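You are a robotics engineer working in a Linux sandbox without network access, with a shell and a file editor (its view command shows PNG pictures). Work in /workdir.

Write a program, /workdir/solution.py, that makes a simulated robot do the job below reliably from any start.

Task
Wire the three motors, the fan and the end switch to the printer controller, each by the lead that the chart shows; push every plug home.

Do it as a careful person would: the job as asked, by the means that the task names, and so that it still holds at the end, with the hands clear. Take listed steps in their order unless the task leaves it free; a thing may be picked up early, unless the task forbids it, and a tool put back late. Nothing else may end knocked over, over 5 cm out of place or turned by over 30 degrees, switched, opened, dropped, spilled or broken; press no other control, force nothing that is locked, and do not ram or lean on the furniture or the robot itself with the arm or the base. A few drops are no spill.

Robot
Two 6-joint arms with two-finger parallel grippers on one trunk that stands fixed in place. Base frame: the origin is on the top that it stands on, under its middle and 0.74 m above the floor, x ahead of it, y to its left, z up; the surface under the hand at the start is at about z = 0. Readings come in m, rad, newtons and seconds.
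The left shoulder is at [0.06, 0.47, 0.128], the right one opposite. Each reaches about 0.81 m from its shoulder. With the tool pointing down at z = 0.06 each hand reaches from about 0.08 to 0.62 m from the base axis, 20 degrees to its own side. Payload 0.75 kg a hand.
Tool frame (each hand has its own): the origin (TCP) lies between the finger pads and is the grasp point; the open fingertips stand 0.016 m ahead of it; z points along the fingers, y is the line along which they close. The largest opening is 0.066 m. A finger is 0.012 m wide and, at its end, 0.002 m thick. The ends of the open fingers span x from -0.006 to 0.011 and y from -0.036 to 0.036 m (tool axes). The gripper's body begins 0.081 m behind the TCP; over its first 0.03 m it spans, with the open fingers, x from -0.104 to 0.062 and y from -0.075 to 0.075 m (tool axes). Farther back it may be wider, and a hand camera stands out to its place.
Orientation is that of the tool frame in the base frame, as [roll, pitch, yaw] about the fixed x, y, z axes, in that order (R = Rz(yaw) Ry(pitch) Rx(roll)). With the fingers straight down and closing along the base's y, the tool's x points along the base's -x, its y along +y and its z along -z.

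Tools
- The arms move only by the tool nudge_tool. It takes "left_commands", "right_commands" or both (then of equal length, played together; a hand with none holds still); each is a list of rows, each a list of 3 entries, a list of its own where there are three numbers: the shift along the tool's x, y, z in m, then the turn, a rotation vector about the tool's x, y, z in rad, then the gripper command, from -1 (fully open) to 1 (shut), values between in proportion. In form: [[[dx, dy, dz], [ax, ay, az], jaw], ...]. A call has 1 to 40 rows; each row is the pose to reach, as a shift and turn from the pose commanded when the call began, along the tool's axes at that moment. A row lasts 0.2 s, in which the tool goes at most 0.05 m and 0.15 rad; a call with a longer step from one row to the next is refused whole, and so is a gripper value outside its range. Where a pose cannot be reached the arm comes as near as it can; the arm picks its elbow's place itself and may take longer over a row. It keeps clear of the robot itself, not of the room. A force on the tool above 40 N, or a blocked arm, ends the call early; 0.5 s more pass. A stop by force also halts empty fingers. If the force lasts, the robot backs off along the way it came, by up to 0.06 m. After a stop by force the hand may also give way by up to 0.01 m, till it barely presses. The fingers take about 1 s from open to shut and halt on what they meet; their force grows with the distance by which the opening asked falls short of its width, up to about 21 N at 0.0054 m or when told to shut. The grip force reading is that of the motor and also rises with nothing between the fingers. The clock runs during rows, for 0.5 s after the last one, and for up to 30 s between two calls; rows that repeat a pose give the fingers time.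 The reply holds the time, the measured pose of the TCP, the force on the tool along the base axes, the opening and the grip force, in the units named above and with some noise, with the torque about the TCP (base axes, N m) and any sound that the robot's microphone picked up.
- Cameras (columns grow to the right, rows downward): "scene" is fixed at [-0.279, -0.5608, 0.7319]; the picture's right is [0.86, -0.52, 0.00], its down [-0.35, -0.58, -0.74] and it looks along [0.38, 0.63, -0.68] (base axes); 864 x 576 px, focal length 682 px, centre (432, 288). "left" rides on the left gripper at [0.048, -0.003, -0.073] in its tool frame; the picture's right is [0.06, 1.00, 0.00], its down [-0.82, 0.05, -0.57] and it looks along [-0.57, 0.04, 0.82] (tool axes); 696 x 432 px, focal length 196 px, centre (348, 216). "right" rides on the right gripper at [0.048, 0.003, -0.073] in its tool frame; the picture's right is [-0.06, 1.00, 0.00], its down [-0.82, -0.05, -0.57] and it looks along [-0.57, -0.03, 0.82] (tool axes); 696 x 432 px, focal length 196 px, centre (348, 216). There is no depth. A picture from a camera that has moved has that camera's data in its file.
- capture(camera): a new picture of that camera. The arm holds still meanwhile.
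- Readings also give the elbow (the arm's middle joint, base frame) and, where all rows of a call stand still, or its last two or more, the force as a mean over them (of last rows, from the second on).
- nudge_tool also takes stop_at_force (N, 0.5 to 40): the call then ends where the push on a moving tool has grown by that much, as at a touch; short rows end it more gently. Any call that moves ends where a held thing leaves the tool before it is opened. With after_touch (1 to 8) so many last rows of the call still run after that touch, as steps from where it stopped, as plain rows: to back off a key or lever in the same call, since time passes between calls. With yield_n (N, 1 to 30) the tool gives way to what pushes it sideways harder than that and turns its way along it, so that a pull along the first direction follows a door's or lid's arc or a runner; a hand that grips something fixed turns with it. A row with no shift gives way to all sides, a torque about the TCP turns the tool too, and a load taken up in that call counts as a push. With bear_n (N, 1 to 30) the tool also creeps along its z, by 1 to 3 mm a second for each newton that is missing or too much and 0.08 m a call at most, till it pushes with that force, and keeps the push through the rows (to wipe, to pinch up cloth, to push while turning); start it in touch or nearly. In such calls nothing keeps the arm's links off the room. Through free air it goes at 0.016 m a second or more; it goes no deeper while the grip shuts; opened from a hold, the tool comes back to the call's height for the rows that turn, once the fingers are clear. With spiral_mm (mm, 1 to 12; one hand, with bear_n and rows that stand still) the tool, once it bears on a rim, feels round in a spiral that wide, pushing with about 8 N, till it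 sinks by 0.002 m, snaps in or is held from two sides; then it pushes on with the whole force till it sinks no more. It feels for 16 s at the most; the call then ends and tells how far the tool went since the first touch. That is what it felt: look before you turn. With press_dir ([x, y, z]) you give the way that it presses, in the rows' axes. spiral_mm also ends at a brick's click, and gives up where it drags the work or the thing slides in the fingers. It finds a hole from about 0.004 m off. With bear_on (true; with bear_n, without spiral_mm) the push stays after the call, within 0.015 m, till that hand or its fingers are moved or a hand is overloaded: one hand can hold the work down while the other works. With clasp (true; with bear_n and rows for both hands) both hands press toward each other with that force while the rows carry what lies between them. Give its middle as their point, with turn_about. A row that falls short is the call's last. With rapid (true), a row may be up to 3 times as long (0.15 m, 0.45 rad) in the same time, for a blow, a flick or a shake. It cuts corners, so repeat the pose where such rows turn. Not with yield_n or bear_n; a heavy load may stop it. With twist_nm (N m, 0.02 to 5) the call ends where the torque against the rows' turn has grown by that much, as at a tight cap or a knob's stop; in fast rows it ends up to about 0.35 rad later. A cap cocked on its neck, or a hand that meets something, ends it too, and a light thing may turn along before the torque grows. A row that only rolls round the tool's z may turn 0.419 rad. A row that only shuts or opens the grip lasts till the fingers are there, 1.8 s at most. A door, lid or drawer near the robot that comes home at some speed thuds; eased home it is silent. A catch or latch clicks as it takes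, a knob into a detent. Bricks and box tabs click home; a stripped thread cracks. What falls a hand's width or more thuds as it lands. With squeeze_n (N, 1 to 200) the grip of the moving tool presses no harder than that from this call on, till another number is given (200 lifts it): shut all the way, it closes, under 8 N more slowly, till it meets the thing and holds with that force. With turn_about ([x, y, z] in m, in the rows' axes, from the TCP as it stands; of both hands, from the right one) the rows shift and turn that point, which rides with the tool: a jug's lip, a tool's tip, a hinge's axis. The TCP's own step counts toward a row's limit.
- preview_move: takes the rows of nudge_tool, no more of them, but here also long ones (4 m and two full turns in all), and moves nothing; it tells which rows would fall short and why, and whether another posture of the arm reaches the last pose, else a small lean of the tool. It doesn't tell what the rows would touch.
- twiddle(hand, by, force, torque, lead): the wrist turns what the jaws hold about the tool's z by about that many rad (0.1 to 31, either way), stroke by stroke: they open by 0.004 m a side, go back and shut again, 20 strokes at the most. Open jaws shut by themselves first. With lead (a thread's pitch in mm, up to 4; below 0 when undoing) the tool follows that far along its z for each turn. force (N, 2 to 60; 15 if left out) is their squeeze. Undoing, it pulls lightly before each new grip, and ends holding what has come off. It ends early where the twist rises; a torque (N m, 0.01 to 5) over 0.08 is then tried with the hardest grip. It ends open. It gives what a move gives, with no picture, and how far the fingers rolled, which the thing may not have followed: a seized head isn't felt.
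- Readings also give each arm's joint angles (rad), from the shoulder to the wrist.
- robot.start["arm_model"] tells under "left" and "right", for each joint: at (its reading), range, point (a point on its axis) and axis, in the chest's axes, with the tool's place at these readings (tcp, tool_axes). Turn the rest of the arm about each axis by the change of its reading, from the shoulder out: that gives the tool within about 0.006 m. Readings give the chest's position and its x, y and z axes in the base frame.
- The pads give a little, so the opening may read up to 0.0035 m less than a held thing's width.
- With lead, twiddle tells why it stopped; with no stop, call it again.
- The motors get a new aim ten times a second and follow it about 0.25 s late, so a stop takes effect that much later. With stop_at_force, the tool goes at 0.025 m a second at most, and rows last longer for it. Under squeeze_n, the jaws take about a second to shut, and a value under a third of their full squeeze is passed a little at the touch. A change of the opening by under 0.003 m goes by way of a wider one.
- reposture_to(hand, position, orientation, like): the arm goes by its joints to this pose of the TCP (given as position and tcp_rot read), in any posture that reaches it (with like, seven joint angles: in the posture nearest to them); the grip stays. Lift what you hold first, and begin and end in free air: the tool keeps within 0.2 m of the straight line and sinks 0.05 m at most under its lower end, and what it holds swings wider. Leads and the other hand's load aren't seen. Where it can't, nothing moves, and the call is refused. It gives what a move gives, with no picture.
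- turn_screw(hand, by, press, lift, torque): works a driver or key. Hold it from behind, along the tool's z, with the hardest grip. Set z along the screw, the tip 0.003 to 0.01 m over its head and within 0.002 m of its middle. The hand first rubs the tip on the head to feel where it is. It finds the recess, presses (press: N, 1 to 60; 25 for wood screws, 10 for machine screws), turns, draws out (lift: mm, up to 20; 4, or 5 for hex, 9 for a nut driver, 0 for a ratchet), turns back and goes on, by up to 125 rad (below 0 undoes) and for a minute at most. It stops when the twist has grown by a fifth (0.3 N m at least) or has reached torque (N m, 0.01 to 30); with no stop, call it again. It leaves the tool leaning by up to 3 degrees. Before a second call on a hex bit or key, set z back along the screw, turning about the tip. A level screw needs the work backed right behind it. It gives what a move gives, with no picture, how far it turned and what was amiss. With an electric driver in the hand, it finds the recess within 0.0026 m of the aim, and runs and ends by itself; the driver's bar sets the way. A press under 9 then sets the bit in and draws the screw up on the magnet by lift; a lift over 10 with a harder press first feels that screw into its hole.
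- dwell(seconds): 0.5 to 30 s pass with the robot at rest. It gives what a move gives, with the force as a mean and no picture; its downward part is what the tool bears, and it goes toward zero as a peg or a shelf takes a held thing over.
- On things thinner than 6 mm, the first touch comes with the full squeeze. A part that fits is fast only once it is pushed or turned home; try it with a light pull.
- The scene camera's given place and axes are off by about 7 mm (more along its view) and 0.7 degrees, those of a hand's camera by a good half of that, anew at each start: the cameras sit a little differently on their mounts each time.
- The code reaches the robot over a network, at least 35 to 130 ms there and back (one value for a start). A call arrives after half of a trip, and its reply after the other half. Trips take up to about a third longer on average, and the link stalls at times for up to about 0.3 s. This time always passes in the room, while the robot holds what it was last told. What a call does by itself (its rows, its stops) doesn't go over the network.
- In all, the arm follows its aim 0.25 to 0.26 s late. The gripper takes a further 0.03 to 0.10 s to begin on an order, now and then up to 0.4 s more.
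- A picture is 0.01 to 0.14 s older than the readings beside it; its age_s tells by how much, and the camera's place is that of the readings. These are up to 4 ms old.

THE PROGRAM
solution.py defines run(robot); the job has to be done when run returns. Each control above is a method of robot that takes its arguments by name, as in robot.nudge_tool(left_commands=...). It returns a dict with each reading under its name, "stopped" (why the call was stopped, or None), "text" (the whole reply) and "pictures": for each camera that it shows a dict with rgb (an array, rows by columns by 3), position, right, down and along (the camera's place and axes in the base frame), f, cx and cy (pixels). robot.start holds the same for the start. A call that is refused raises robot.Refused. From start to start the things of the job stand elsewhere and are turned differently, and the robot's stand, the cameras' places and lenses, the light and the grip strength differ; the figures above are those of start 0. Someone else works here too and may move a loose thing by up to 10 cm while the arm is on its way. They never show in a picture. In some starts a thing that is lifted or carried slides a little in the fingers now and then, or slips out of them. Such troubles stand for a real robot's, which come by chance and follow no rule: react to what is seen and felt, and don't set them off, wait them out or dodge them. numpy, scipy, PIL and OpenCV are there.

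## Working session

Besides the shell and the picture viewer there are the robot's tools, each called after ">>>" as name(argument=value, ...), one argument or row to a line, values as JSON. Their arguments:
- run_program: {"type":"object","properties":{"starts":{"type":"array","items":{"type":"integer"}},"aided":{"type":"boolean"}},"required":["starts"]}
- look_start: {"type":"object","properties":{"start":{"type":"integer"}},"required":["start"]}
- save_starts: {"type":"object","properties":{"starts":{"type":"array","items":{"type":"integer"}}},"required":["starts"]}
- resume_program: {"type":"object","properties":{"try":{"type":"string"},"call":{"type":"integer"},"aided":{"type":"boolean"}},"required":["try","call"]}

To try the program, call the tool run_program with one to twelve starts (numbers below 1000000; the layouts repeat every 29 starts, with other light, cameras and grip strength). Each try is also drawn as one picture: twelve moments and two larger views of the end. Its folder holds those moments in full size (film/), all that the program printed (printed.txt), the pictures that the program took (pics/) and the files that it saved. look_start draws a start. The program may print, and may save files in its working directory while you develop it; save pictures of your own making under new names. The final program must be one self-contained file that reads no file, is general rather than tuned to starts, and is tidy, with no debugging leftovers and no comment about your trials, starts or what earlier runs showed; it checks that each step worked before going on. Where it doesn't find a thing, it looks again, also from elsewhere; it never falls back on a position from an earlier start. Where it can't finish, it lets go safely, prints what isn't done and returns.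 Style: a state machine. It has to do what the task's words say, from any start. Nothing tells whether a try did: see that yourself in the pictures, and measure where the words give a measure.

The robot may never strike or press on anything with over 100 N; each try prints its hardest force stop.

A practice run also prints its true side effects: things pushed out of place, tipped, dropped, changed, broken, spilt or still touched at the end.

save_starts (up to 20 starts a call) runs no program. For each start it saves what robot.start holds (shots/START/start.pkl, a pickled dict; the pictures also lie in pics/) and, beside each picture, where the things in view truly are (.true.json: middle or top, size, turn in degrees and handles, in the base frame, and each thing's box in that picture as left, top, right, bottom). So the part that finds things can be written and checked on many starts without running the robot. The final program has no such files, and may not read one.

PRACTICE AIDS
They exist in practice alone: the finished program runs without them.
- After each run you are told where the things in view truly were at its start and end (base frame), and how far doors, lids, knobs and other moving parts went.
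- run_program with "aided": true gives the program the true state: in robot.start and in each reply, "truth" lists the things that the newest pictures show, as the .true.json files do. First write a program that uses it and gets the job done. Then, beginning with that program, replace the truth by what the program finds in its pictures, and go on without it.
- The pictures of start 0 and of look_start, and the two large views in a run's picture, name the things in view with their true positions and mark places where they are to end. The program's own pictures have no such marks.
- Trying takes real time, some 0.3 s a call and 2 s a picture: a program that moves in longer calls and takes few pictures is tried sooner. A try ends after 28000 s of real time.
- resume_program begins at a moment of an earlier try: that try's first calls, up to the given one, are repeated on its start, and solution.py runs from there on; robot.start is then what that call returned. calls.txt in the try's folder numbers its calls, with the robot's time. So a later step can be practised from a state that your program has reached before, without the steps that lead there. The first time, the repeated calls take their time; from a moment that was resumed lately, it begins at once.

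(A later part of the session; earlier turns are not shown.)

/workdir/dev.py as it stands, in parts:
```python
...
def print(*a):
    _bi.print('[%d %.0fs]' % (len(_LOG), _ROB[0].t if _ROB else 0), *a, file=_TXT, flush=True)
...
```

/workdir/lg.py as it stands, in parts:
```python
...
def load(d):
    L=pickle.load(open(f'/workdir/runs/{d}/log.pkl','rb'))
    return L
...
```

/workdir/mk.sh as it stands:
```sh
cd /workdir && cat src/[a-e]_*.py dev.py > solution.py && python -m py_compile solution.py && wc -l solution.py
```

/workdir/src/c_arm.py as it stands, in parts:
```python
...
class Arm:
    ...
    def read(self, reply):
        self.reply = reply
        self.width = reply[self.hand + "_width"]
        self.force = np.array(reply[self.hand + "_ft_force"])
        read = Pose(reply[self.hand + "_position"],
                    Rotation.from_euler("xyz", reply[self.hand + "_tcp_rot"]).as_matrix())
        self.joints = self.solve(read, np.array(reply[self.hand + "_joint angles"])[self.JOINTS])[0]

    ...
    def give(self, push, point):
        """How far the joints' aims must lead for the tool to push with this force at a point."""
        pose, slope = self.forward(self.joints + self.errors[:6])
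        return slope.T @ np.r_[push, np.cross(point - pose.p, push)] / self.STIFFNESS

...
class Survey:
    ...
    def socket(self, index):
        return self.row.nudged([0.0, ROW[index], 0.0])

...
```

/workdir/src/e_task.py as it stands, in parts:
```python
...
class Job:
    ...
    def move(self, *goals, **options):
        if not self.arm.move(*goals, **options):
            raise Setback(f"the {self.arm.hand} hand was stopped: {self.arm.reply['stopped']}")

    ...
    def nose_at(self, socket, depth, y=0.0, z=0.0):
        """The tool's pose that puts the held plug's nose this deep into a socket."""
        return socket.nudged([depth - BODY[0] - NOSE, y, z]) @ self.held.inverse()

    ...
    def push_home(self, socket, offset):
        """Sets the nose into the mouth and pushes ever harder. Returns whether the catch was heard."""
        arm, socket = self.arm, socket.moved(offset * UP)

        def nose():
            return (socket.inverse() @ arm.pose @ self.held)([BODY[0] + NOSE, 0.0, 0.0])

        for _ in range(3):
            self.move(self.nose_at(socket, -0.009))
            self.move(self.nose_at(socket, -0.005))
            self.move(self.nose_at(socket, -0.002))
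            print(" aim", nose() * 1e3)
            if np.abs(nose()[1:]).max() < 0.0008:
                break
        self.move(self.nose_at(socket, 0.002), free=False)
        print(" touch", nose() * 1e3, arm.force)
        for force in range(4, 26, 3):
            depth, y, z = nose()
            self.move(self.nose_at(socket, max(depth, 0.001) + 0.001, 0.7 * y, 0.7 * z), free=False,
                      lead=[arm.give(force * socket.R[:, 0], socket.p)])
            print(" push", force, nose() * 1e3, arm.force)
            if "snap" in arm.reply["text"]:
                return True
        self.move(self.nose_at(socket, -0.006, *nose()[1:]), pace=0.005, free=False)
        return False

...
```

```bash
cd /workdir && grep -v ' push\| aim\|== carry\|== insert\|== release\|== pick\|tip\|^.* at ' runs/011_start0/notes.txt | cut -c1-170 | head -150
```

```text
[1 0s] == find_sockets [] None None
[37 48s] == read_chart [] None right
[40 51s] == plan [] None right
[48 63s] {0: 'red', 1: 'blue', 2: 'red', 3: 'green', 4: 'blue', 5: 'purple', 6: 'yellow', 7: 'green', 8: 'yellow', 9: 'purple'} ['red', 'yellow', 'purple', 'green', 'blue
[48 63s] == choose ['red'] None left
[48 63s] plugs [<red 0.177 -0.021 z6.2 yaw8 s0.79>, <red 0.188 -0.100 z6.2 yaw7 s0.84>] [(-0.004, False), (0.0, False)]
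[51 68s] near <red 0.176 -0.021 z6.6 yaw9 s0.77> (-0.004, False)
[57 77s] width 0.0152 [-1.  -0.5  4.4]
[58 77s] held [-1.294 -0.567 15.162] [ 0.294 -0.219  9.905] 0.9999999605952659 -0.33946375553110814
[60 79s] == set_aside ['red'] None left
[67 105s] down [-0.669  2.263 -0.156] [ 0.8 -0.2  3.9] 0.0151
[73 112s] == choose ['yellow'] None left
[78 118s] plugs [<yellow 0.134 -0.243 z6.5 yaw-21 s0.77>, <yellow 0.107 -0.315 z6.8 yaw-21 s0.83>] [(0.0, False), (0.0, False)]
[81 124s] near <yellow 0.133 -0.241 z6.2 yaw-21 s0.80> (0.0, False)
[87 131s] width 0.0151 [0.1 0.1 4.3]
[88 131s] held [ 1.991 -0.458 14.06 ] [ -0.346  -0.683 -20.501] 0.9999999605803651 -0.3574364196665759
[92 137s] carried [-1.   1.7  3.4] 0.0151
[96 140s] held [ 1.917 -0.492 14.124] [ 0.123 -0.332 -1.148] 0.999999960413126 -0.3590265821573464
[96 140s] socket [-0.173 -0.089 -0.049] 0.9994758806868846
[100 144s]  touch [-0.039  0.624  0.26 ] [-3.2 -7.3  0.2]
[104 149s]    << nudge_tool ['heard: snap']
[108 152s] home 6 [ 0.28  -0.15   0.073] 0.9999999544001964
[108 152s] == choose ['yellow'] 6 right
[111 155s] plugs [<yellow 0.110 -0.318 z6.3 yaw-70 s0.87>] [(0.0, False)]
[114 161s] near <yellow 0.109 -0.318 z6.4 yaw-69 s0.79> (0.0, False)
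[120 168s] width 0.015 [-0.4  1.7  7.4]
[121 168s] held [ 1.623 -0.488 14.588] [ -0.609  -1.134 -69.374] 0.9599943044655453 -0.31956637550809797
[125 174s] carried [1.1 2.2 4. ] 0.0151
[129 177s] held [ 1.702 -0.474 14.59 ] [ 0.089  0.343 -0.861] 0.9998749656503428 -0.31918036179679704
[129 177s] socket [ 0.111 -0.106  0.197] 0.9999999716300717
[136 185s]  touch [-0.102  0.083 -0.578] [-4.8 -3.4 -1.8]
[140 189s]    << nudge_tool ['heard: snap']
[144 193s] home 8 [0.038 0.209 0.078] 0.9999999540088813
[144 193s] == choose ['yellow'] 8 right
[147 196s] plugs [<purple 0.247 0.000 z5.7 yaw34 s0.82>, <purple 0.212 0.068 z5.9 yaw34 s0.81>] [(0.0, False), (0.0, False)]
[150 202s] near <purple 0.247 -0.001 z6.5 yaw33 s0.84> (0.0, False)
[156 210s] width 0.0149 [-0.7  0.3  5.5]
[157 210s] held [ 1.305 -0.332 13.747] [-0.045  0.997 33.141] 0.9999999611114286 -0.3523879024465794
[161 218s] carried [-0.3  0.2  3.6] 0.0149
[165 221s] held [ 1.389 -0.437 13.54 ] [ 0.097  0.06  -0.654] 0.9999999611644577 -0.3491635512054738
[165 221s] socket [-0.06  -0.118  0.448] 0.9999999732717167
[169 225s]  touch [0.934 0.205 0.179] [-7.1 -4.2  2.3]
[173 230s]    << nudge_tool ['heard: snap']
[177 234s] home 9 [-0.071  0.094  0.093] 0.9999999544055705
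[177 234s] == choose ['purple'] 9 right
[180 236s] plugs [<purple 0.189 -0.026 z5.7 yaw72 s0.82>] [(0.0, False)]
[183 243s] near <purple 0.188 -0.027 z5.9 yaw72 s0.84> (0.0, False)
[189 249s] width 0.0149 [0.3 1.2 4.2]
[190 249s] held [ 2.097 -0.35  14.169] [-1.254  1.068 71.942] 0.9997666101313326 -0.331548974264202
[194 255s] carried [-0.7  1.7  2. ] 0.015
[198 258s] held [ 2.118 -0.532 14.211] [-0.002 -0.105 -0.075] 0.9611274723576628 -0.3320392681169951
[198 258s] socket [-0.233 -0.145 -0.349] 0.9999999732219023
[205 265s]  touch [-0.618 -0.049  0.326] [-3.6 -7.3  1.9]
[209 270s]    << nudge_tool ['heard: snap']
[213 274s] home 5 [ 0.166 -0.438  0.074] 0.9999999548423167
[213 274s] == choose ['purple'] 5 right
[218 280s] plugs [<green 0.196 0.151 z6.1 yaw-14 s0.86>, <green 0.197 0.217 z6.0 yaw-20 s0.87>] [(0.0, False), (0.0, False)]
[221 287s] near <green 0.196 0.151 z6.0 yaw-14 s0.80> (0.0, False)
[227 296s] width 0.0148 [-0.9 -1.2  5. ]
[228 296s] held [ 1.914 -1.098 13.283] [ -0.14    2.058 -15.117] 0.9675652090355285 -0.2907404019476675
[230 299s] == lay ['green'] 7 left
[235 305s] down [0.483 0.084 0.873] [-0.2 -1.7  2.4] 0.0148
[238 309s] == choose ['green'] 7 left
[243 315s] plugs [<green 0.185 -0.028 z5.5 yaw-36 s0.80>, <green 0.228 0.223 z5.8 yaw16 s0.81>] [(0.0, False), (0.0, False)]
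[246 322s] near <green 0.185 -0.029 z5.9 yaw-39 s0.80> (0.0, False)
[252 329s] width 0.0151 [0.8 1.7 5.4]
[253 329s] held [ 2.886 -0.487 14.447] [  0.338   1.573 -38.022] 0.991475972450119 -0.3598927961136989
[257 335s] carried [0.3 1.  3.6] 0.015
[261 338s] held [ 3.02  -0.495 14.513] [-0.205 -0.397 -0.243] 0.9999999609982831 -0.3597292130823549
[261 338s] socket [-0.21  -0.116 -0.057] 0.9999999732688255
[271 348s]  touch [ 0.274  1.279 -0.156] [-5.5 -7.1  4.5]
[275 353s]    << nudge_tool ['heard: snap']
[279 356s] home 7 [ 0.098 -0.039  0.051] 0.9999999544521393
[279 356s] == choose ['green'] 7 right
[284 362s] plugs [<green 0.223 0.190 z5.9 yaw67 s0.83>] [(0.0, False)]
[287 369s] near <green 0.222 0.190 z6.0 yaw67 s0.80> (0.0, False)
[293 375s] width 0.0149 [-0.8  0.4  4.1]
[294 375s] held [ 1.654 -0.747 13.387] [-1.008  1.3   66.573] 0.9999999613599728 -0.3097160263037574
[298 382s] carried [0.7 1.  1.4] 0.0149
[302 384s] held [ 1.798 -0.958 13.268] [-0.167  0.843 -1.118] 0.9937039970035926 -0.3067661939981802
[302 384s] socket [-0.239 -0.251 -0.055] 0.9999999732787578
[306 388s]  touch [-0.581 -0.322  0.276] [-4.   6.6  0.5]
[309 392s]    << nudge_tool ['heard: snap']
[313 396s] home 3 [-1.291  0.066  0.035] 0.9999999552262492
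[313 396s] == choose ['green'] 3 left
[316 399s] plugs [<blue 0.200 0.176 z6.0 yaw86 s0.86>, <blue 0.142 0.216 z5.7 yaw76 s0.85>] [(0.0, False), (0.0, False)]
[319 407s] near <blue 0.199 0.176 z5.5 yaw86 s0.86> (0.0, False)
[325 414s] width 0.0148 [ 0.1 -0.6  7.2]
[326 414s] held [ 0.967 -0.689 15.082] [-0.678  0.856 86.016] 0.9999999609024619 -0.340240246946367
[330 421s] carried [0.2 0.9 2. ] 0.0148
[334 424s] held [ 0.972 -0.842 15.145] [-0.011  0.275 -0.261] 0.9931463674942139 -0.3409690510067299
[334 424s] socket [-0.112  0.035  0.006] 0.9999999732189376
[338 428s]  touch [-0.312 -0.658 -0.581] [-2.1  4.8  1.1]
[343 435s]    << nudge_tool ['heard: snap']
[347 440s] home 4 [-0.364  0.303  0.006] 0.9999999551568527
[347 440s] == choose ['blue'] 4 left
[350 443s] plugs [<blue 0.136 0.168 z6.1 yaw66 s0.85>] [(0.0, False)]
[353 451s] near <blue 0.136 0.168 z5.5 yaw66 s0.80> (0.0, False)
[359 458s] width 0.0148 [0.7 1.6 2.7]
[360 458s] held [ 0.811 -0.866 14.102] [-0.75   1.06  65.743] 0.9999999611520995 -0.2998318799783505
[364 464s] carried [-0.1  0.9  1.9] 0.0147
[368 467s] held [ 0.846 -1.025 14.071] [ 0.313  0.047 -0.915] 0.9921036917238556 -0.29858779252085776
[368 467s] socket [-0.119 -0.172 -0.089] 0.9999999732752121
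[372 471s]  touch [ 0.381 -1.051  0.037] [-4.5  5.5  2.1]
[376 476s]    << nudge_tool ['heard: snap']
[380 481s] home 1 [-0.45  -0.458  0.029] 0.9999999548382023
[380 481s] == choose ['blue'] 1 left
[383 484s] plugs [<red 0.371 0.469 z6.0 yaw-84 s0.86>, <red 0.573 0.595 z5.8 yaw-15 s0.83>] [(0.0, False), (0.0, False)]
[386 491s] near <red 0.371 0.469 z7.0 yaw-84 s0.81> (0.0, False)
[392 498s] width 0.0151 [1.8 1.3 2.3]
[393 498s] held [ 3.51  -0.951 12.324] [ -0.139  -0.411 -84.466] 0.9275804778912621 -0.33247264205849575
[397 506s] carried [-0.8 -1.3  3.2] 0.0151
[401 509s] held [ 3.649 -1.074 12.145] [ 0.171  0.402 -1.067] 0.9946989104998345 -0.32901708385033396
[401 509s] socket [-0.162 -0.292 -0.229] 0.9469798162138517
[405 513s]  touch [ 0.058 -1.426 -0.199] [-2.7  3.8  1.7]
[409 518s]    << nudge_tool ['heard: snap']
[413 522s] home 2 [-0.721 -0.165  0.067] 0.9999999547631371
[413 522s] == choose ['red'] 2 left
[419 530s] plugs [<red 0.260 0.286 z8.6 yaw32 s0.87 EDGE>] [(0.0, False)]
[422 535s] near <red 0.259 0.286 z6.9 yaw32 s0.82> (0.0, False)
[427 541s] width 0.0151 [-1.  -1.   3.6]
[428 541s] held [ 1.658 -0.981 12.944] [-0.71  -0.094 31.735] 0.999999961079629 -0.3223843515617931
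[432 546s] carried [ 0.  -1.2  3. ] 0.0151
[436 549s] held [ 1.761 -1.005 12.839] [ 0.181  0.318 -1.091] 0.9995679976497918 -0.320068800592534
[436 549s] socket [-0.118 -0.295  0.019] 0.9999999733205682
[440 553s]  touch [ 0.8   -1.351  0.362] [-6.5  3.5  3.1]
[445 559s]    << nudge_tool ['heard: snap']
[449 563s] home 0 [0.356 0.246 0.093] 0.9999999544336414
[449 563s] == choose ['red'] 0 left
[449 563s] == check [] 0 left
[452 565s] home 0 [-0.041  0.204  0.076] 0.9999999526395305
[455 567s] home 1 [-0.078 -0.333  0.033] 0.9999999527182021
[458 569s] home 2 [-0.141  0.234  0.08 ] 0.9999999527386674
[461 571s] home 3 [-1.443 -2.052  0.024] 0.9999999528593809
[466 578s] home 4 [-0.029  0.322  0.025] 0.9999999532673273
[469 580s] home 5 [-0.202 -0.413  0.035] 0.9999999528991282
[472 582s] home 6 [ 0.095 -0.404  0.04 ] 0.9999999527931791
[475 584s] home 7 [-0.031 -0.289  0.033] 0.99999995231563
[478 586s] home 8 [0.12  0.148 0.065] 0.9999999525644567
[481 588s] home 9 [-0.369  0.845  0.072] 0.9999999527292356
[483 590s] All five leads are plugged in.
[483 590s] cpu 87.136236807
```

View /workdir/runs/011_start0/film.png

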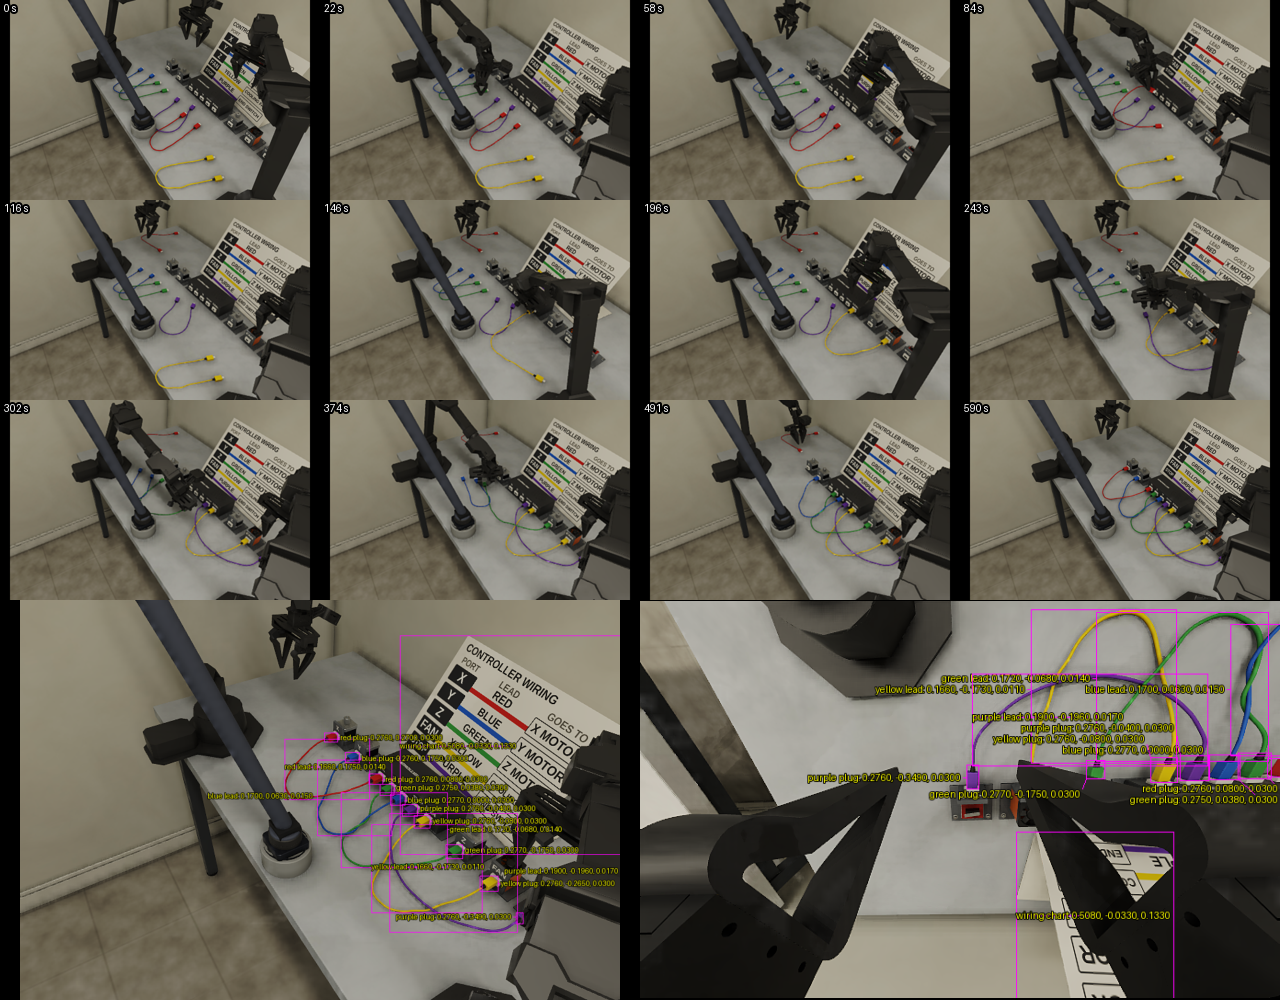

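```bash
cd /workdir && grep ' push\|touch\|snap\|home' runs/011_start0/notes.txt | cut -c1-100 | sed -n '1,7p;15,21p;36,62p'
cat > tr.py <<'E'
# tr.py run colour from to : truth of plugs over time
import sys
from lg import *
L=load(sys.argv[1]); last=None
for i in range(int(sys.argv[3]),min(len(L),int(sys.argv[4]))):
    T=L[i][2].get('truth')
    if T:
        t=[(x['centre'],x['yaw']+90,x['tilt'],x['foot_top_z']) for x in T if x['name']==sys.argv[2]+' plug']
        if t!=last: print(i,L[i][0],t)
        last=t
E
python tr.py 011_start0 green 300 483
```

```text
[100 144s]  touch [-0.039  0.624  0.26 ] [-3.2 -7.3  0.2]
[101 145s]  push 4 [1.347 0.251 0.453] [-7.1 -5.4  0.8]
[102 146s]  push 7 [ 2.735 -0.042  0.65 ] [-10.8  -4.    0.4]
[103 148s]  push 10 [ 3.495 -0.464  0.502] [-12.2  -1.9   3.1]
[104 149s]    << nudge_tool ['heard: snap']
[104 149s]  push 13 [ 7.788 -0.549  0.298] [-12.3   3.5   5.6]
[108 152s] home 6 [ 0.28  -0.15   0.073] 0.9999999544001964
[169 225s]  touch [0.934 0.205 0.179] [-7.1 -4.2  2.3]
[170 226s]  push 4 [1.876 0.653 0.019] [-12.1  -5.5   2.1]
[171 227s]  push 7 [ 2.801 -0.022 -0.125] [-10.9  -2.3   2. ]
[172 229s]  push 10 [4.578 0.133 0.087] [-9.5  0.8  4.7]
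[173 230s]    << nudge_tool ['heard: snap']
[173 230s]  push 13 [ 6.819 -0.378  0.132] [-12.5  -0.3  -3.7]
[177 234s] home 9 [-0.071  0.094  0.093] 0.9999999544055705
[306 388s]  touch [-0.581 -0.322  0.276] [-4.   6.6  0.5]
[307 390s]  push 4 [ 1.216 -1.234  0.303] [-6.7  5.1  1.1]
[308 391s]  push 7 [ 2.082 -1.224  0.263] [-9.9  6.1 -0.5]
[309 392s]    << nudge_tool ['heard: snap']
[309 392s]  push 10 [ 6.295 -0.423  0.398] [-8.4 -6.1 -4.2]
[313 396s] home 3 [-1.291  0.066  0.035] 0.9999999552262492
[338 428s]  touch [-0.312 -0.658 -0.581] [-2.1  4.8  1.1]
[339 430s]  push 4 [ 1.56  -0.101 -0.648] [-5.   0.2  1.9]
[340 431s]  push 7 [ 2.346 -0.211 -0.437] [-4.7 -9.3  0.2]
[341 432s]  push 10 [ 3.307 -0.72  -0.412] [ -7.9 -10.2   2.3]
[342 433s]  push 13 [ 3.725 -0.579 -0.274] [-13.7   0.1  -1.7]
[343 435s]    << nudge_tool ['heard: snap']
[343 435s]  push 16 [ 8.454 -0.232 -0.344] [-13.2 -10.2   0.9]
[347 440s] home 4 [-0.364  0.303  0.006] 0.9999999551568527
[372 471s]  touch [ 0.381 -1.051  0.037] [-4.5  5.5  2.1]
[373 472s]  push 4 [ 1.271 -1.192  0.001] [-7.7  4.9  3.3]
[374 474s]  push 7 [ 1.764 -1.422 -0.015] [-9.2  4.   3.4]
[375 475s]  push 10 [ 2.901 -0.804  0.11 ] [-9.9  0.8  0.5]
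[376 476s]    << nudge_tool ['heard: snap']
[376 476s]  push 13 [ 7.594 -0.353  0.017] [-9.2 -3.4  0.9]
[380 481s] home 1 [-0.45  -0.458  0.029] 0.9999999548382023
[405 513s]  touch [ 0.058 -1.426 -0.199] [-2.7  3.8  1.7]
[406 514s]  push 4 [ 1.015 -1.059 -0.162] [-6.3  1.8 -0.1]
[407 516s]  push 7 [ 1.717 -0.947 -0.059] [-8.3  0.8  0.5]
[408 517s]  push 10 [ 3.517 -0.625  0.117] [-11.2  -3.3   1. ]
[409 518s]    << nudge_tool ['heard: snap']
[409 518s]  push 13 [ 7.438 -0.48   0.207] [-11.9   0.6  -1. ]
300 nudge_tool [([0.251, 0.039, 0.031], 0.0, 90, [0.025, 0.037]), ([0.277, -0.175, 0.03], 0.0, 91, [0.023, 0.036])]
302 nudge_tool [([0.259, 0.04, 0.03], 1.0, 91, [0.024, 0.037]), ([0.277, -0.175, 0.03], 0.0, 91, [0.023, 0.036])]
303 nudge_tool [([0.264, 0.04, 0.03], 1.0, 91, [0.024, 0.036]), ([0.277, -0.175, 0.03], 0.0, 91, [0.023, 0.036])]
304 nudge_tool [([0.267, 0.04, 0.031], 1.0, 91, [0.024, 0.037]), ([0.277, -0.175, 0.03], 0.0, 91, [0.023, 0.036])]
305 nudge_tool [([0.268, 0.04, 0.03], 0.0, 89, [0.024, 0.037]), ([0.277, -0.175, 0.03], 0.0, 91, [0.023, 0.036])]
306 nudge_tool [([0.27, 0.039, 0.03], 0.0, 89, [0.024, 0.037]), ([0.277, -0.175, 0.03], 0.0, 91, [0.023, 0.036])]
307 nudge_tool [([0.271, 0.039, 0.03], 1.0, 89, [0.024, 0.037]), ([0.277, -0.175, 0.03], 0.0, 91, [0.023, 0.036])]
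308 nudge_tool [([0.275, 0.04, 0.03], 1.0, 89, [0.024, 0.037]), ([0.277, -0.175, 0.03], 0.0, 91, [0.023, 0.036])]
329 nudge_tool [([0.275, 0.039, 0.03], 5.0, 89, [0.024, 0.037]), ([0.277, -0.175, 0.03], 0.0, 91, [0.023, 0.036])]
331 nudge_tool [([0.275, 0.038, 0.03], 6.0, 89, [0.024, 0.037]), ([0.277, -0.175, 0.03], 0.0, 91, [0.023, 0.036])]
336 nudge_tool [([0.275, 0.038, 0.03], 6.0, 89, [0.024, 0.037]), ([0.277, -0.175, 0.03], 0.0, 91, [0.024, 0.036])]
363 nudge_tool [([0.275, 0.038, 0.03], 7.0, 89, [0.024, 0.037]), ([0.277, -0.175, 0.03], 0.0, 91, [0.024, 0.036])]
```

```bash
cd /workdir && python - <<'E'
s=open('src/e_task.py').read()
s=s.replace('''        for force in range(4, 26, 3):
            depth, y, z = nose()
            self.move(self.nose_at(socket, max(depth, 0.001) + 0.001, 0.7 * y, 0.7 * z), free=False,
                      lead=[arm.give(force * socket.R[:, 0], socket.p)])
            print(" push", force, nose() * 1e3, arm.force)
            if "snap" in arm.reply["text"]:
                return True
''','''
        def push(force):
            depth, y, z = nose()
            self.move(self.nose_at(socket, max(depth, 0.001) + 0.001, 0.7 * y, 0.7 * z), free=False,
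                      lead=[arm.give(force * socket.R[:, 0], socket.p)])
            print(" push", force, nose() * 1e3, arm.force)
            return "snap" in arm.reply["text"]

        for force in range(4, 26, 3):
            if push(force):
                push(max(force, 16))
                push(max(force, 19))
                return True
''')
open('src/e_task.py','w').write(s)
E
sh mk.sh
cat > sm.py <<'E'
# sm.py NNN : one-line summaries of a batch
import sys,glob,re,collections
for d in sorted(glob.glob(f'/workdir/runs/{sys.argv[1]}_*'),key=lambda d:int(d.split('start')[1])):
    try: T=open(d+'/notes.txt').read().split('\n')
    except Exception: print(d,'no notes'); continue
    c=collections.Counter(re.findall(r'== (\w+)','\n'.join(T)))
    q=[re.sub(r"[' ]",'',l.split('}')[1]) for l in T if "{0:" in l]
    print(d.split('/')[-1],q[:1],{k:c[k] for k in ('pick','lay','tug','insert','press','recover') if c[k]},'tries',sum(' touch' in l for l in T),'snaps',sum('snap' in l for l in T),T[-3][:90])
    for l in T:
        if 'setback' in l or ('<<' in l and 'snap' not in l) or 'Error' in l: print('     ',l[:170])
E
```

```text
1435 solution.py
```

>>> run_program(
  starts=[1,2,3,4,6,7,8,9],
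  aided=true,
)

```text
start 1: the program ran to its end; ended at 2010 s after 1555 calls; force stops 0; side effects: none; picture: runs/012_start1/film.png
truly, at the start (base frame, m): red lead middle [0.051, -0.06, 0.003]; red plug middle [0.173, -0.082, 0.006], turned -119.0 degrees; red plug middle [0.135, -0.152, 0.006], turned -119.0 degrees; blue lead middle [0.127, 0.376, 0.003]; blue plug middle [0.249, 0.357, 0.006], turned -118.0 degrees; blue plug middle [0.212, 0.286, 0.006], turned -118.0 degrees; green lead middle [0.059, 0.198, 0.004]; green plug middle [0.154, 0.277, 0.006], turned -70.0 degrees; green plug middle [0.18, 0.211, 0.006], turned -64.0 degrees; yellow lead middle [0.064, -0.238, 0.003]; yellow plug middle [0.182, -0.203, 0.006], turned -92.0 degrees; yellow plug middle [0.179, -0.283, 0.006], turned -92.0 degrees; purple lead middle [0.082, 0.14, 0.003]; purple plug middle [0.204, 0.119, 0.006], turned -114.0 degrees; purple plug middle [0.166, 0.049, 0.006], turned -118.0 degrees; wiring chart middle [0.512, 0.097, 0.133], turned -92.0 degrees
truly, at the end (base frame, m): red lead middle [0.194, 0.229, 0.021]; red plug middle [0.218, 0.271, 0.008], turned 27.0 degrees; red plug middle [0.276, 0.13, 0.03], turned 90.0 degrees; blue lead middle [0.166, 0.142, 0.013]; blue plug middle [0.276, 0.225, 0.03], turned -90.0 degrees; blue plug middle [0.276, 0.05, 0.03], turned -90.0 degrees; green lead middle [0.17, -0.018, 0.013]; green plug middle [0.276, 0.09, 0.03], turned -90.0 degrees; green plug middle [0.276, -0.125, 0.03], turned -90.0 degrees; yellow lead middle [0.167, -0.129, 0.011]; yellow plug middle [0.276, -0.031, 0.03], turned -85.0 degrees; yellow plug middle [0.276, -0.215, 0.03], turned -90.0 degrees; purple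 lead middle [0.19, -0.149, 0.016]; purple plug middle [0.275, 0.011, 0.028], turned -93.0 degrees; purple plug middle [0.276, -0.3, 0.03], turned -91.0 degrees; wiring chart middle [0.512, 0.097, 0.133], turned -92.0 degrees
[1556 2010s] Not plugged in: X motor, STOP port, FAN port

start 2: the program ran to its end; ended at 2205 s after 1534 calls; force stops 1, the hardest at 63 N; side effects: none; picture: runs/012_start2/film.png
truly, at the start (base frame, m): red lead middle [0.017, -0.077, 0.003]; red plug middle [0.138, -0.101, 0.006], turned -120.0 degrees; red plug middle [0.098, -0.17, 0.006], turned -120.0 degrees; blue lead middle [0.124, 0.257, 0.003]; blue plug middle [0.239, 0.303, 0.006], turned -87.0 degrees; blue plug middle [0.243, 0.223, 0.006], turned -87.0 degrees; green lead middle [0.001, 0.125, 0.003]; green plug middle [0.124, 0.142, 0.006], turned -101.0 degrees; green plug middle [0.109, 0.064, 0.006], turned -101.0 degrees; yellow lead middle [0.013, -0.253, 0.003]; yellow plug middle [0.13, -0.213, 0.006], turned -90.0 degrees; yellow plug middle [0.131, -0.293, 0.006], turned -90.0 degrees; purple lead middle [0.094, -0.132, 0.007]; purple plug middle [0.202, -0.075, 0.006], turned -83.0 degrees; purple plug middle [0.212, -0.154, 0.006], turned -83.0 degrees; wiring chart middle [0.524, -0.057, 0.133], turned -89.0 degrees
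truly, at the end (base frame, m): red lead middle [0.166, 0.177, 0.016]; red plug middle [0.276, 0.27, 0.03], turned -90.0 degrees; red plug middle [0.277, 0.08, 0.03], turned -90.0 degrees; blue lead middle [0.13, 0.149, 0.009]; blue plug middle [0.276, 0.175, 0.03], turned -90.0 degrees; blue plug middle [0.197, 0.051, 0.007], turned -111.0 degrees; green lead middle [0.18, -0.084, 0.029]; green plug middle [0.277, -0.175, 0.03], turned -90.0 degrees; green plug middle [0.276, 0.039, 0.03], turned -88.0 degrees; yellow lead middle [0.166, -0.17, 0.013]; yellow plug middle [0.276, -0.08, 0.03], turned -90.0 degrees; yellow plug middle [0.276, -0.265, 0.03], turned -90.0 degrees; purple lead middle [0.191, -0.192, 0.014]; purple plug middle [0.276, -0.04, 0.03], turned -90.0 degrees; purple plug middle [0.276, -0.35, 0.03], turned -90.0 degrees; wiring chart middle [0.524, -0.057, 0.133], turned -89.0 degrees
[1535 2205s] Not plugged in: Z port, Y port

start 3: the program ran to its end; ended at 2285 s after 1535 calls; force stops 0; side effects: none; picture: runs/012_start3/film.png
truly, at the start (base frame, m): red lead middle [0.129, -0.132, 0.005]; red plug middle [0.246, -0.098, 0.006], turned -93.0 degrees; red plug middle [0.242, -0.178, 0.006], turned -93.0 degrees; blue lead middle [0.008, 0.318, 0.003]; blue plug middle [0.129, 0.292, 0.006], turned -121.0 degrees; green lead middle [0.079, 0.139, 0.003]; green plug middle [0.191, 0.193, 0.006], turned -83.0 degrees; green plug middle [0.2, 0.113, 0.006], turned -83.0 degrees; yellow lead middle [-0.023, -0.157, 0.002]; yellow plug middle [0.101, -0.163, 0.006], turned -111.0 degrees; yellow plug middle [0.071, -0.237, 0.006], turned -111.0 degrees; purple lead middle [0.124, -0.039, 0.003]; purple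 plug middle [0.22, 0.04, 0.006], turned -69.0 degrees; purple plug middle [0.248, -0.035, 0.006], turned -69.0 degrees; wiring chart middle [0.501, -0.097, 0.133], turned -94.0 degrees
truly, at the end (base frame, m): red lead middle [0.137, 0.152, 0.012]; red plug middle [0.277, 0.27, 0.03], turned -90.0 degrees; red plug middle [0.097, -0.038, 0.007], turned 153.0 degrees; blue lead middle [0.141, 0.111, 0.01]; blue plug middle [0.276, 0.175, 0.03], turned -90.0 degrees; blue plug middle [0.227, 0.013, 0.008], turned -97.0 degrees; green lead middle [0.17, -0.062, 0.012]; green plug middle [0.276, 0.04, 0.029], turned -90.0 degrees; green plug middle [0.276, -0.175, 0.03], turned -90.0 degrees; yellow lead middle [0.166, -0.169, 0.011]; yellow plug middle [0.276, -0.08, 0.03], turned -90.0 degrees; yellow plug middle [0.276, -0.265, 0.03], turned -91.0 degrees; purple lead middle [0.19, -0.194, 0.016]; purple plug middle [0.276, -0.04, 0.03], turned -90.0 degrees; purple plug middle [0.276, -0.349, 0.03], turned -92.0 degrees; wiring chart middle [0.501, -0.097, 0.133], turned -94.0 degrees
[1536 2285s] Not plugged in: X port, Y port

start 4: the program ran to its end; ended at 2565 s after 1857 calls; force stops 0; side effects: none; picture: runs/012_start4/film.png
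truly, at the start (base frame, m): red lead middle [0.067, -0.181, 0.003]; red plug middle [0.159, -0.097, 0.006], turned -67.0 degrees; red plug middle [0.191, -0.171, 0.006], turned -67.0 degrees; blue lead middle [0.194, 0.487, 0.003]; blue plug middle [0.312, 0.45, 0.006], turned -126.0 degrees; blue plug middle [0.266, 0.386, 0.006], turned -126.0 degrees; green lead middle [0.052, 0.134, 0.004]; green plug middle [0.147, 0.222, 0.006], turned -58.0 degrees; green plug middle [0.163, 0.156, 0.006], turned -55.0 degrees; yellow lead middle [0.104, -0.285, 0.003]; yellow plug middle [0.227, -0.267, 0.006], turned -100.0 degrees; yellow plug middle [0.213, -0.346, 0.006], turned -100.0 degrees; purple lead middle [0.092, 0.055, 0.003]; purple plug middle [0.207, 0.096, 0.006], turned -86.0 degrees; purple plug middle [0.211, 0.02, 0.006], turned -90.0 degrees
truly, at the end (base frame, m): red lead middle [0.168, 0.231, 0.017]; red plug middle [0.276, 0.13, 0.03], turned 90.0 degrees; red plug middle [0.276, 0.32, 0.03], turned 90.0 degrees; blue lead middle [0.165, 0.139, 0.015]; blue plug middle [0.276, 0.225, 0.03], turned -89.0 degrees; blue plug middle [0.276, 0.05, 0.03], turned -90.0 degrees; green lead middle [0.17, -0.018, 0.013]; green plug middle [0.276, 0.09, 0.03], turned -90.0 degrees; green plug middle [0.276, -0.125, 0.03], turned -90.0 degrees; yellow lead middle [0.136, -0.131, 0.008]; yellow plug middle [0.274, -0.032, 0.029], turned -84.0 degrees; yellow plug middle [0.195, -0.248, 0.009], turned -79.0 degrees; purple lead middle [0.191, -0.152, 0.015]; purple plug middle [0.276, 0.01, 0.03], turned -90.0 degrees; purple plug middle [0.276, -0.3, 0.03], turned -92.0 degrees
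[1858 2564s] Not plugged in: Y port, STOP port, FAN port, fan

start 6: the program ran to its end; ended at 1144 s after 898 calls; force stops 0; side effects: none; picture: runs/012_start6/film.png
truly, at the start (base frame, m): red lead middle [0.047, -0.208, 0.003]; red plug middle [0.139, -0.124, 0.006], turned -69.0 degrees; red plug middle [0.17, -0.198, 0.006], turned -68.0 degrees; blue lead middle [0.062, 0.266, 0.003]; blue plug middle [0.132, 0.368, 0.006], turned -53.0 degrees; blue plug middle [0.18, 0.304, 0.006], turned -53.0 degrees; green lead middle [0.065, 0.1, 0.003]; green plug middle [0.158, 0.181, 0.006], turned -67.0 degrees; green plug middle [0.189, 0.107, 0.006], turned -69.0 degrees; yellow lead middle [-0.024, -0.235, 0.002]; yellow plug middle [0.09, -0.182, 0.006], turned -81.0 degrees; yellow plug middle [0.096, -0.265, 0.006], turned -84.0 degrees; purple lead middle [0.076, -0.003, 0.004]; purple plug middle [0.2, 0.003, 0.006], turned -105.0 degrees; purple plug middle [0.178, -0.073, 0.006], turned -104.0 degrees; wiring chart middle [0.517, -0.089, 0.133], turned -87.0 degrees
truly, at the end (base frame, m): red lead middle [0.402, 0.544, 0.003]; red plug middle [0.332, 0.377, 0.006], turned 165.0 degrees; blue lead middle [0.053, 0.261, 0.003]; blue plug middle [0.132, 0.368, 0.006], turned -53.0 degrees; blue plug middle [0.184, 0.247, 0.006], turned -81.0 degrees; green lead middle [0.169, -0.07, 0.016]; green plug middle [0.277, 0.04, 0.03], turned -90.0 degrees; green plug middle [0.276, -0.175, 0.03], turned -90.0 degrees; yellow lead middle [0.166, -0.173, 0.014]; yellow plug middle [0.276, -0.08, 0.03], turned -90.0 degrees; yellow plug middle [0.276, -0.265, 0.03], turned -90.0 degrees; purple lead middle [0.191,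 -0.195, 0.013]; purple plug middle [0.276, -0.04, 0.03], turned -90.0 degrees; purple plug middle [0.276, -0.35, 0.03], turned -90.0 degrees; wiring chart middle [0.517, -0.089, 0.133], turned -87.0 degrees
CRASH

start 7: the program ran to its end; ended at 1530 s after 1147 calls; force stops 1, the hardest at 60 N; side effects: none; picture: runs/012_start7/film.png
truly, at the start (base frame, m): red lead middle [-0.021, -0.029, 0.002]; red plug middle [0.099, 0.004, 0.006], turned -94.0 degrees; red plug middle [0.094, -0.076, 0.006], turned -94.0 degrees; blue lead middle [0.071, 0.382, 0.003]; blue plug middle [0.19, 0.349, 0.006], turned -124.0 degrees; blue plug middle [0.145, 0.283, 0.006], turned -124.0 degrees; green lead middle [0.084, 0.154, 0.003]; green plug middle [0.205, 0.19, 0.006], turned -93.0 degrees; green plug middle [0.198, 0.115, 0.007], turned -87.0 degrees; yellow lead middle [0.003, -0.226, 0.003]; yellow plug middle [0.123, -0.257, 0.006], turned -123.0 degrees; yellow plug middle [0.079, -0.323, 0.006], turned -123.0 degrees; purple lead middle [0.093, 0.099, 0.004]; purple plug middle [0.212, 0.068, 0.006], turned -123.0 degrees; purple plug middle [0.169, 0.001, 0.006], turned -123.0 degrees; wiring chart middle [0.525, 0.004, 0.133], turned -89.0 degrees
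truly, at the end (base frame, m): red lead middle [0.19, 0.174, 0.021]; red plug middle [0.276, 0.27, 0.03], turned 90.0 degrees; red plug middle [0.276, 0.08, 0.03], turned 90.0 degrees; blue lead middle [0.144, 0.112, 0.013]; blue plug middle [0.276, 0.175, 0.03], turned -90.0 degrees; blue plug middle [0.234, 0.013, 0.008], turned -107.0 degrees; green lead middle [0.17, -0.067, 0.012]; green plug middle [0.276, 0.04, 0.029], turned -90.0 degrees; green plug middle [0.277, -0.175, 0.03], turned -90.0 degrees; yellow lead middle [0.165, -0.181, 0.01]; yellow plug middle [0.274, -0.083, 0.028], turned -80.0 degrees; yellow plug middle [0.277, -0.265, 0.03], turned -90.0 degrees; purple lead middle [0.191, -0.197, 0.016]; purple plug middle [0.276, -0.04, 0.029], turned -90.0 degrees; purple plug middle [0.276, -0.35, 0.03], turned -91.0 degrees
[1148 1530s] Not plugged in: Y port

start 8: the program ran to its end; ended at 645 s after 550 calls; force stops 1, the hardest at 50 N; side effects: none; picture: runs/012_start8/film.png
truly, at the start (base frame, m): red lead middle [0.107, -0.119, 0.004]; red plug middle [0.231, -0.118, 0.006], turned -109.0 degrees; red plug middle [0.205, -0.194, 0.006], turned -109.0 degrees; blue lead middle [-0.051, 0.24, 0.0]; blue plug middle [0.055, 0.303, 0.006], turned -78.0 degrees; blue plug middle [0.072, 0.225, 0.006], turned -79.0 degrees; green lead middle [0.072, 0.207, 0.003]; green plug middle [0.195, 0.192, 0.006], turned -116.0 degrees; green plug middle [0.16, 0.12, 0.006], turned -116.0 degrees; yellow lead middle [0.093, -0.361, 0.003]; yellow plug middle [0.21, -0.32, 0.006], turned -89.0 degrees; yellow plug middle [0.211, -0.4, 0.006], turned -89.0 degrees; purple lead middle [0.115, -0.043, 0.003]; purple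 plug middle [0.185, 0.059, 0.006], turned -53.0 degrees; purple plug middle [0.233, -0.005, 0.006], turned -54.0 degrees; wiring chart middle [0.527, -0.075, 0.133], turned -90.0 degrees
truly, at the end (base frame, m): red lead middle [0.404, 0.552, 0.003]; blue lead middle [-0.042, 0.205, 0.001]; blue plug middle [0.055, 0.303, 0.006], turned -77.0 degrees; blue plug middle [0.081, 0.107, 0.006], turned -118.0 degrees; green lead middle [0.09, 0.069, 0.003]; green plug middle [0.2, 0.194, 0.006], turned -53.0 degrees; green plug middle [0.177, -0.063, 0.006], turned -124.0 degrees; yellow lead middle [0.166, -0.174, 0.012]; yellow plug middle [0.276, -0.08, 0.029], turned -90.0 degrees; yellow plug middle [0.277, -0.265, 0.03], turned -90.0 degrees; purple lead middle [0.192, -0.196, 0.018]; purple plug middle [0.276, -0.04, 0.029], turned -90.0 degrees; purple plug middle [0.276, -0.35, 0.03], turned -91.0 degrees; wiring chart middle [0.527, -0.075, 0.133], turned -90.0 degrees
CRASH

start 9: the program ran to its end; ended at 2031 s after 1428 calls; force stops 0; side effects: none; picture: runs/012_start9/film.png
truly, at the start (base frame, m): red lead middle [0.022, -0.015, 0.003]; red plug middle [0.143, 0.013, 0.006], turned -97.0 degrees; red plug middle [0.133, -0.076, 0.006], turned -100.0 degrees; blue lead middle [0.125, 0.273, 0.003]; blue plug middle [0.238, 0.324, 0.006], turned -85.0 degrees; blue plug middle [0.246, 0.244, 0.006], turned -85.0 degrees; green lead middle [0.101, 0.1, 0.003]; green plug middle [0.191, 0.185, 0.006], turned -65.0 degrees; green plug middle [0.224, 0.112, 0.006], turned -65.0 degrees; yellow lead middle [0.01, -0.313, 0.003]; yellow plug middle [0.121, -0.257, 0.006], turned -82.0 degrees; yellow plug middle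 [0.132, -0.336, 0.006], turned -82.0 degrees; purple lead middle [0.136, -0.083, 0.003]; purple plug middle [0.249, -0.03, 0.006], turned -84.0 degrees; purple plug middle [0.257, -0.11, 0.006], turned -85.0 degrees; wiring chart middle [0.52, -0.025, 0.133], turned -87.0 degrees
truly, at the end (base frame, m): red lead middle [0.166, 0.174, 0.015]; red plug middle [0.276, 0.27, 0.03], turned -90.0 degrees; red plug middle [0.276, 0.08, 0.03], turned -90.0 degrees; blue lead middle [0.165, 0.086, 0.014]; blue plug middle [0.276, 0.175, 0.03], turned -90.0 degrees; blue plug middle [0.276, -0.001, 0.03], turned -87.0 degrees; green lead middle [0.17, -0.064, 0.015]; green plug middle [0.276, 0.04, 0.03], turned -91.0 degrees; green plug middle [0.277, -0.175, 0.03], turned -90.0 degrees; yellow lead middle [0.166, -0.173, 0.013]; yellow plug middle [0.276, -0.08, 0.03], turned -89.0 degrees; yellow plug middle [0.277, -0.265, 0.03], turned -90.0 degrees; purple lead middle [0.191, -0.196, 0.016]; purple plug middle [0.276, -0.04, 0.03], turned -90.0 degrees; purple plug middle [0.277, -0.35, 0.03], turned -90.0 degrees
[1429 2031s] Not plugged in: Z port, Y port
```

```bash
cd /workdir && python sm.py 012 | cut -c1-220 | head -90
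```

```text
012_start1 ['[red,yellow,purple,green,blue,red]'] {'pick': 25, 'lay': 12, 'tug': 28, 'insert': 12, 'recover': 31} tries 12 snaps 11 [1556 2010s] Not plugged in: X motor, STOP port, FAN port
      [106 148s]    << nudge_tool ['stopped in row 5 (right hand): the arm was blocked; the commanded pose is now the measured one']
      [106 148s] setback: the right hand was stopped: stopped in row 5 (right hand): the arm was blocked; the commanded pose is now the measured one
      [107 150s]    << nudge_tool ["stopped in row 2 (right hand): the force on the tool changed by as much as was asked; the commanded pose now lies on the row's line, as far 
      [154 205s]    << nudge_tool ['stopped in row 3 (right hand): the arm was blocked; the commanded pose is now the measured one']
      [154 205s] setback: the right hand was stopped: stopped in row 3 (right hand): the arm was blocked; the commanded pose is now the measured one
      [218 286s] setback: the fingers didn't close on the cable
      [243 322s]    << nudge_tool ['heard: pop']
      [287 373s]    << nudge_tool ['stopped in row 5 (right hand): the arm was blocked; the commanded pose is now the measured one']
      [287 373s] setback: the right hand was stopped: stopped in row 5 (right hand): the arm was blocked; the commanded pose is now the measured one
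      [288 374s]    << nudge_tool ["stopped in row 1 (right hand): the force on the tool changed by as much as was asked; the commanded pose now lies on the row's line, as far 
      [315 414s] setback: the fingers didn't close on the cable
      [343 452s] setback: the fingers didn't close on the cable
      [369 486s] setback: the fingers didn't close on the cable
      [395 520s] setback: the fingers didn't close on the cable
      [421 555s] setback: the fingers didn't close on the cable
      [447 591s] setback: the fingers didn't close on the cable
      [477 613s] setback: the yellow lead can't be taken anywhere
      [503 653s] setback: the fingers didn't close on the cable
      [529 687s] setback: the fingers didn't close on the cable
      [555 723s] setback: the fingers didn't close on the cable
      [583 761s]    << nudge_tool ["stopped in row 2 (right hand): the force on the tool changed by as much as was asked; the commanded pose now lies on the row's line, as far 
      [662 860s]    << nudge_tool ['stopped in row 5 (right hand): the arm was blocked; the commanded pose is now the measured one']
      [662 860s] setback: the right hand was stopped: stopped in row 5 (right hand): the arm was blocked; the commanded pose is now the measured one
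      [663 862s]    << nudge_tool ["stopped in row 1 (right hand): the force on the tool changed by as much as was asked; the commanded pose now lies on the row's line, as far 
      [694 908s] setback: the fingers didn't close on the cable
      [722 949s] setback: the fingers didn't close on the cable
      [748 987s] setback: the fingers didn't close on the cable
      [774 1023s] setback: the fingers didn't close on the cable
      [800 1061s] setback: the fingers didn't close on the cable
      [830 1088s] setback: the purple lead can't be taken anywhere
      [858 1132s]    << nudge_tool ['heard: pop']
      [898 1178s]    << nudge_tool ['stopped in row 5 (right hand): the arm was blocked; the commanded pose is now the measured one']
      [898 1178s] setback: the right hand was stopped: stopped in row 5 (right hand): the arm was blocked; the commanded pose is now the measured one
      [899 1179s]    << nudge_tool ["stopped in row 2 (right hand): the force on the tool changed by as much as was asked; the commanded pose now lies on the row's line, as far
      [925 1219s] setback: the fingers didn't close on the cable
      [951 1258s] setback: the fingers didn't close on the cable
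      [977 1296s] setback: the fingers didn't close on the cable
      [1007 1322s] setback: the purple lead can't be taken anywhere
      [1033 1364s] setback: the fingers didn't close on the cable
      [1314 1721s] setback: the fingers didn't close on the cable
      [1337 1748s]    << nudge_tool ["stopped in row 2 (left hand): the force on the tool changed by as much as was asked; the commanded pose now lies on the row's line, as far
      [1401 1825s] setback: the fingers didn't close on the plug alone
      [1417 1846s] setback: the fingers didn't close on the cable
      [1436 1869s] setback: no plug is seen between the fingers
012_start2 ['[green,blue,red,purple,yellow,green]'] {'pick': 18, 'lay': 7, 'tug': 20, 'insert': 13, 'recover': 22} tries 13 snaps 12 [1535 2205s] Not plugged in: Z port, Y port
      [140 205s]    << nudge_tool ['stopped in row 1 (left hand): the arm was blocked; the commanded pose is now the measured one']
      [140 205s] setback: the left hand was stopped: stopped in row 1 (left hand): the arm was blocked; the commanded pose is now the measured one
      [141 206s]    << nudge_tool ["stopped in row 2 (left hand): the force on the tool changed by as much as was asked; the commanded pose now lies on the row's line, as far a
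      [189 266s]    << nudge_tool ['stopped in row 3 (left hand): the arm was blocked; the commanded pose is now the measured one']
      [189 266s] setback: the left hand was stopped: stopped in row 3 (left hand): the arm was blocked; the commanded pose is now the measured one
      [270 385s] setback: the fingers didn't close on the cable
      [299 431s] setback: the fingers didn't close on the cable
      [328 479s] setback: the fingers didn't close on the cable
      [357 527s] setback: the fingers didn't close on the cable
      [386 575s] setback: the fingers didn't close on the cable
      [415 625s] setback: the fingers didn't close on the cable
      [444 675s] setback: the fingers didn't close on the cable
      [475 727s]    << nudge_tool ['heard: pop']
      [515 774s]    << nudge_tool ['stopped in row 5 (left hand): the arm was blocked; the commanded pose is now the measured one']
      [515 774s] setback: the left hand was stopped: stopped in row 5 (left hand): the arm was blocked; the commanded pose is now the measured one
      [516 776s]    << nudge_tool ["stopped in row 2 (left hand): the force on the tool changed by as much as was asked; the commanded pose now lies on the row's line, as far a
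      [545 824s] setback: the fingers didn't close on the cable
      [574 871s] setback: the fingers didn't close on the cable
      [605 921s]    << nudge_tool ['heard: pop']
      [936 1345s]    << nudge_tool ['stopped in row 17 (right hand): the force on the tool passed its limit at 63 N (the readings are from after the stop); the commanded pose i
      [936 1345s] setback: the right hand was stopped: stopped in row 17 (right hand): the force on the tool passed its limit at 63 N (the readings are from after the stop); th
      [937 1348s]    << nudge_tool ["stopped in row 5 (right hand): the force on the tool changed by as much as was asked; the commanded pose now lies on the row's line, as far
      [1045 1503s]    << nudge_tool ['stopped in row 5 (right hand): the arm was blocked; the commanded pose is now the measured one']
      [1045 1503s] setback: the right hand was stopped: stopped in row 5 (right hand): the arm was blocked; the commanded pose is now the measured one
      [1046 1504s]    << nudge_tool ["stopped in row 1 (right hand): the force on the tool changed by as much as was asked; the commanded pose now lies on the row's line, as fa
      [1090 1576s] setback: the fingers didn't close on the cable
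      [1135 1649s] setback: the fingers didn't close on the cable
      [1182 1723s]    << nudge_tool ['heard: pop']
      [1316 1898s]    << nudge_tool ["stopped in row 2 (right hand): the force on the tool changed by as much as was asked; the commanded pose now lies on the row's line, as fa
      [1351 1942s]    << nudge_tool ['stopped in row 5 (right hand): the arm was blocked; the commanded pose is now the measured one']
      [1351 1942s] setback: the right hand was stopped: stopped in row 5 (right hand): the arm was blocked; the commanded pose is now the measured one
      [1352 1943s]    << nudge_tool ["stopped in row 1 (right hand): the force on the tool changed by as much as was asked; the commanded pose now lies on the row's line, as fa
      [1378 1983s] setback: the fingers didn't close on the cable
      [1405 2026s] setback: the fingers didn't close on the cable
      [1438 2075s] setback: the fingers didn't close on the cable
      [1471 2126s] setback: the fingers didn't close on the cable
      [1504 2177s] setback: the fingers didn't close on the cable
012_start3 ['[red,yellow,purple,green,blue,red]'] {'pick': 20, 'lay': 13, 'tug': 29, 'insert': 13, 'recover': 24} tries 13 snaps 12 [1536 2285s] Not plugged in: X port, Y port
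      [77 110s]    << nudge_tool ["stopped in row 2 (right hand): the force on the tool changed by as much as was asked; the commanded pose now lies on the row's line, as far a
      [100 144s] setback: the lead can't be lifted aside
      [179 258s] setback: the right hand has no way to [ 0.22 -0.15  0.2 ]
      [293 397s]    << nudge_tool ['stopped in row 5 (right hand): the arm was blocked; the commanded pose is now the measured one']
      [293 397s] setback: the right hand was stopped: stopped in row 5 (right hand): the arm was blocked; the commanded pose is now the measured one
      [294 398s]    << nudge_tool ["stopped in row 2 (right hand): the force on the tool changed by as much as was asked; the commanded pose now lies on the row's line, as far Traceback (most recent call last):
  File "/workdir/sm.py", line 10, in <module>
    if 'setback' in l or ('<<' in l and 'snap' not in l) or 'Error' in l: print('     ',l[:170])
                                                                          ~~~~~^^^^^^^^^^^^^^^^^
BrokenPipeError: [Errno 32] Broken pipe
```

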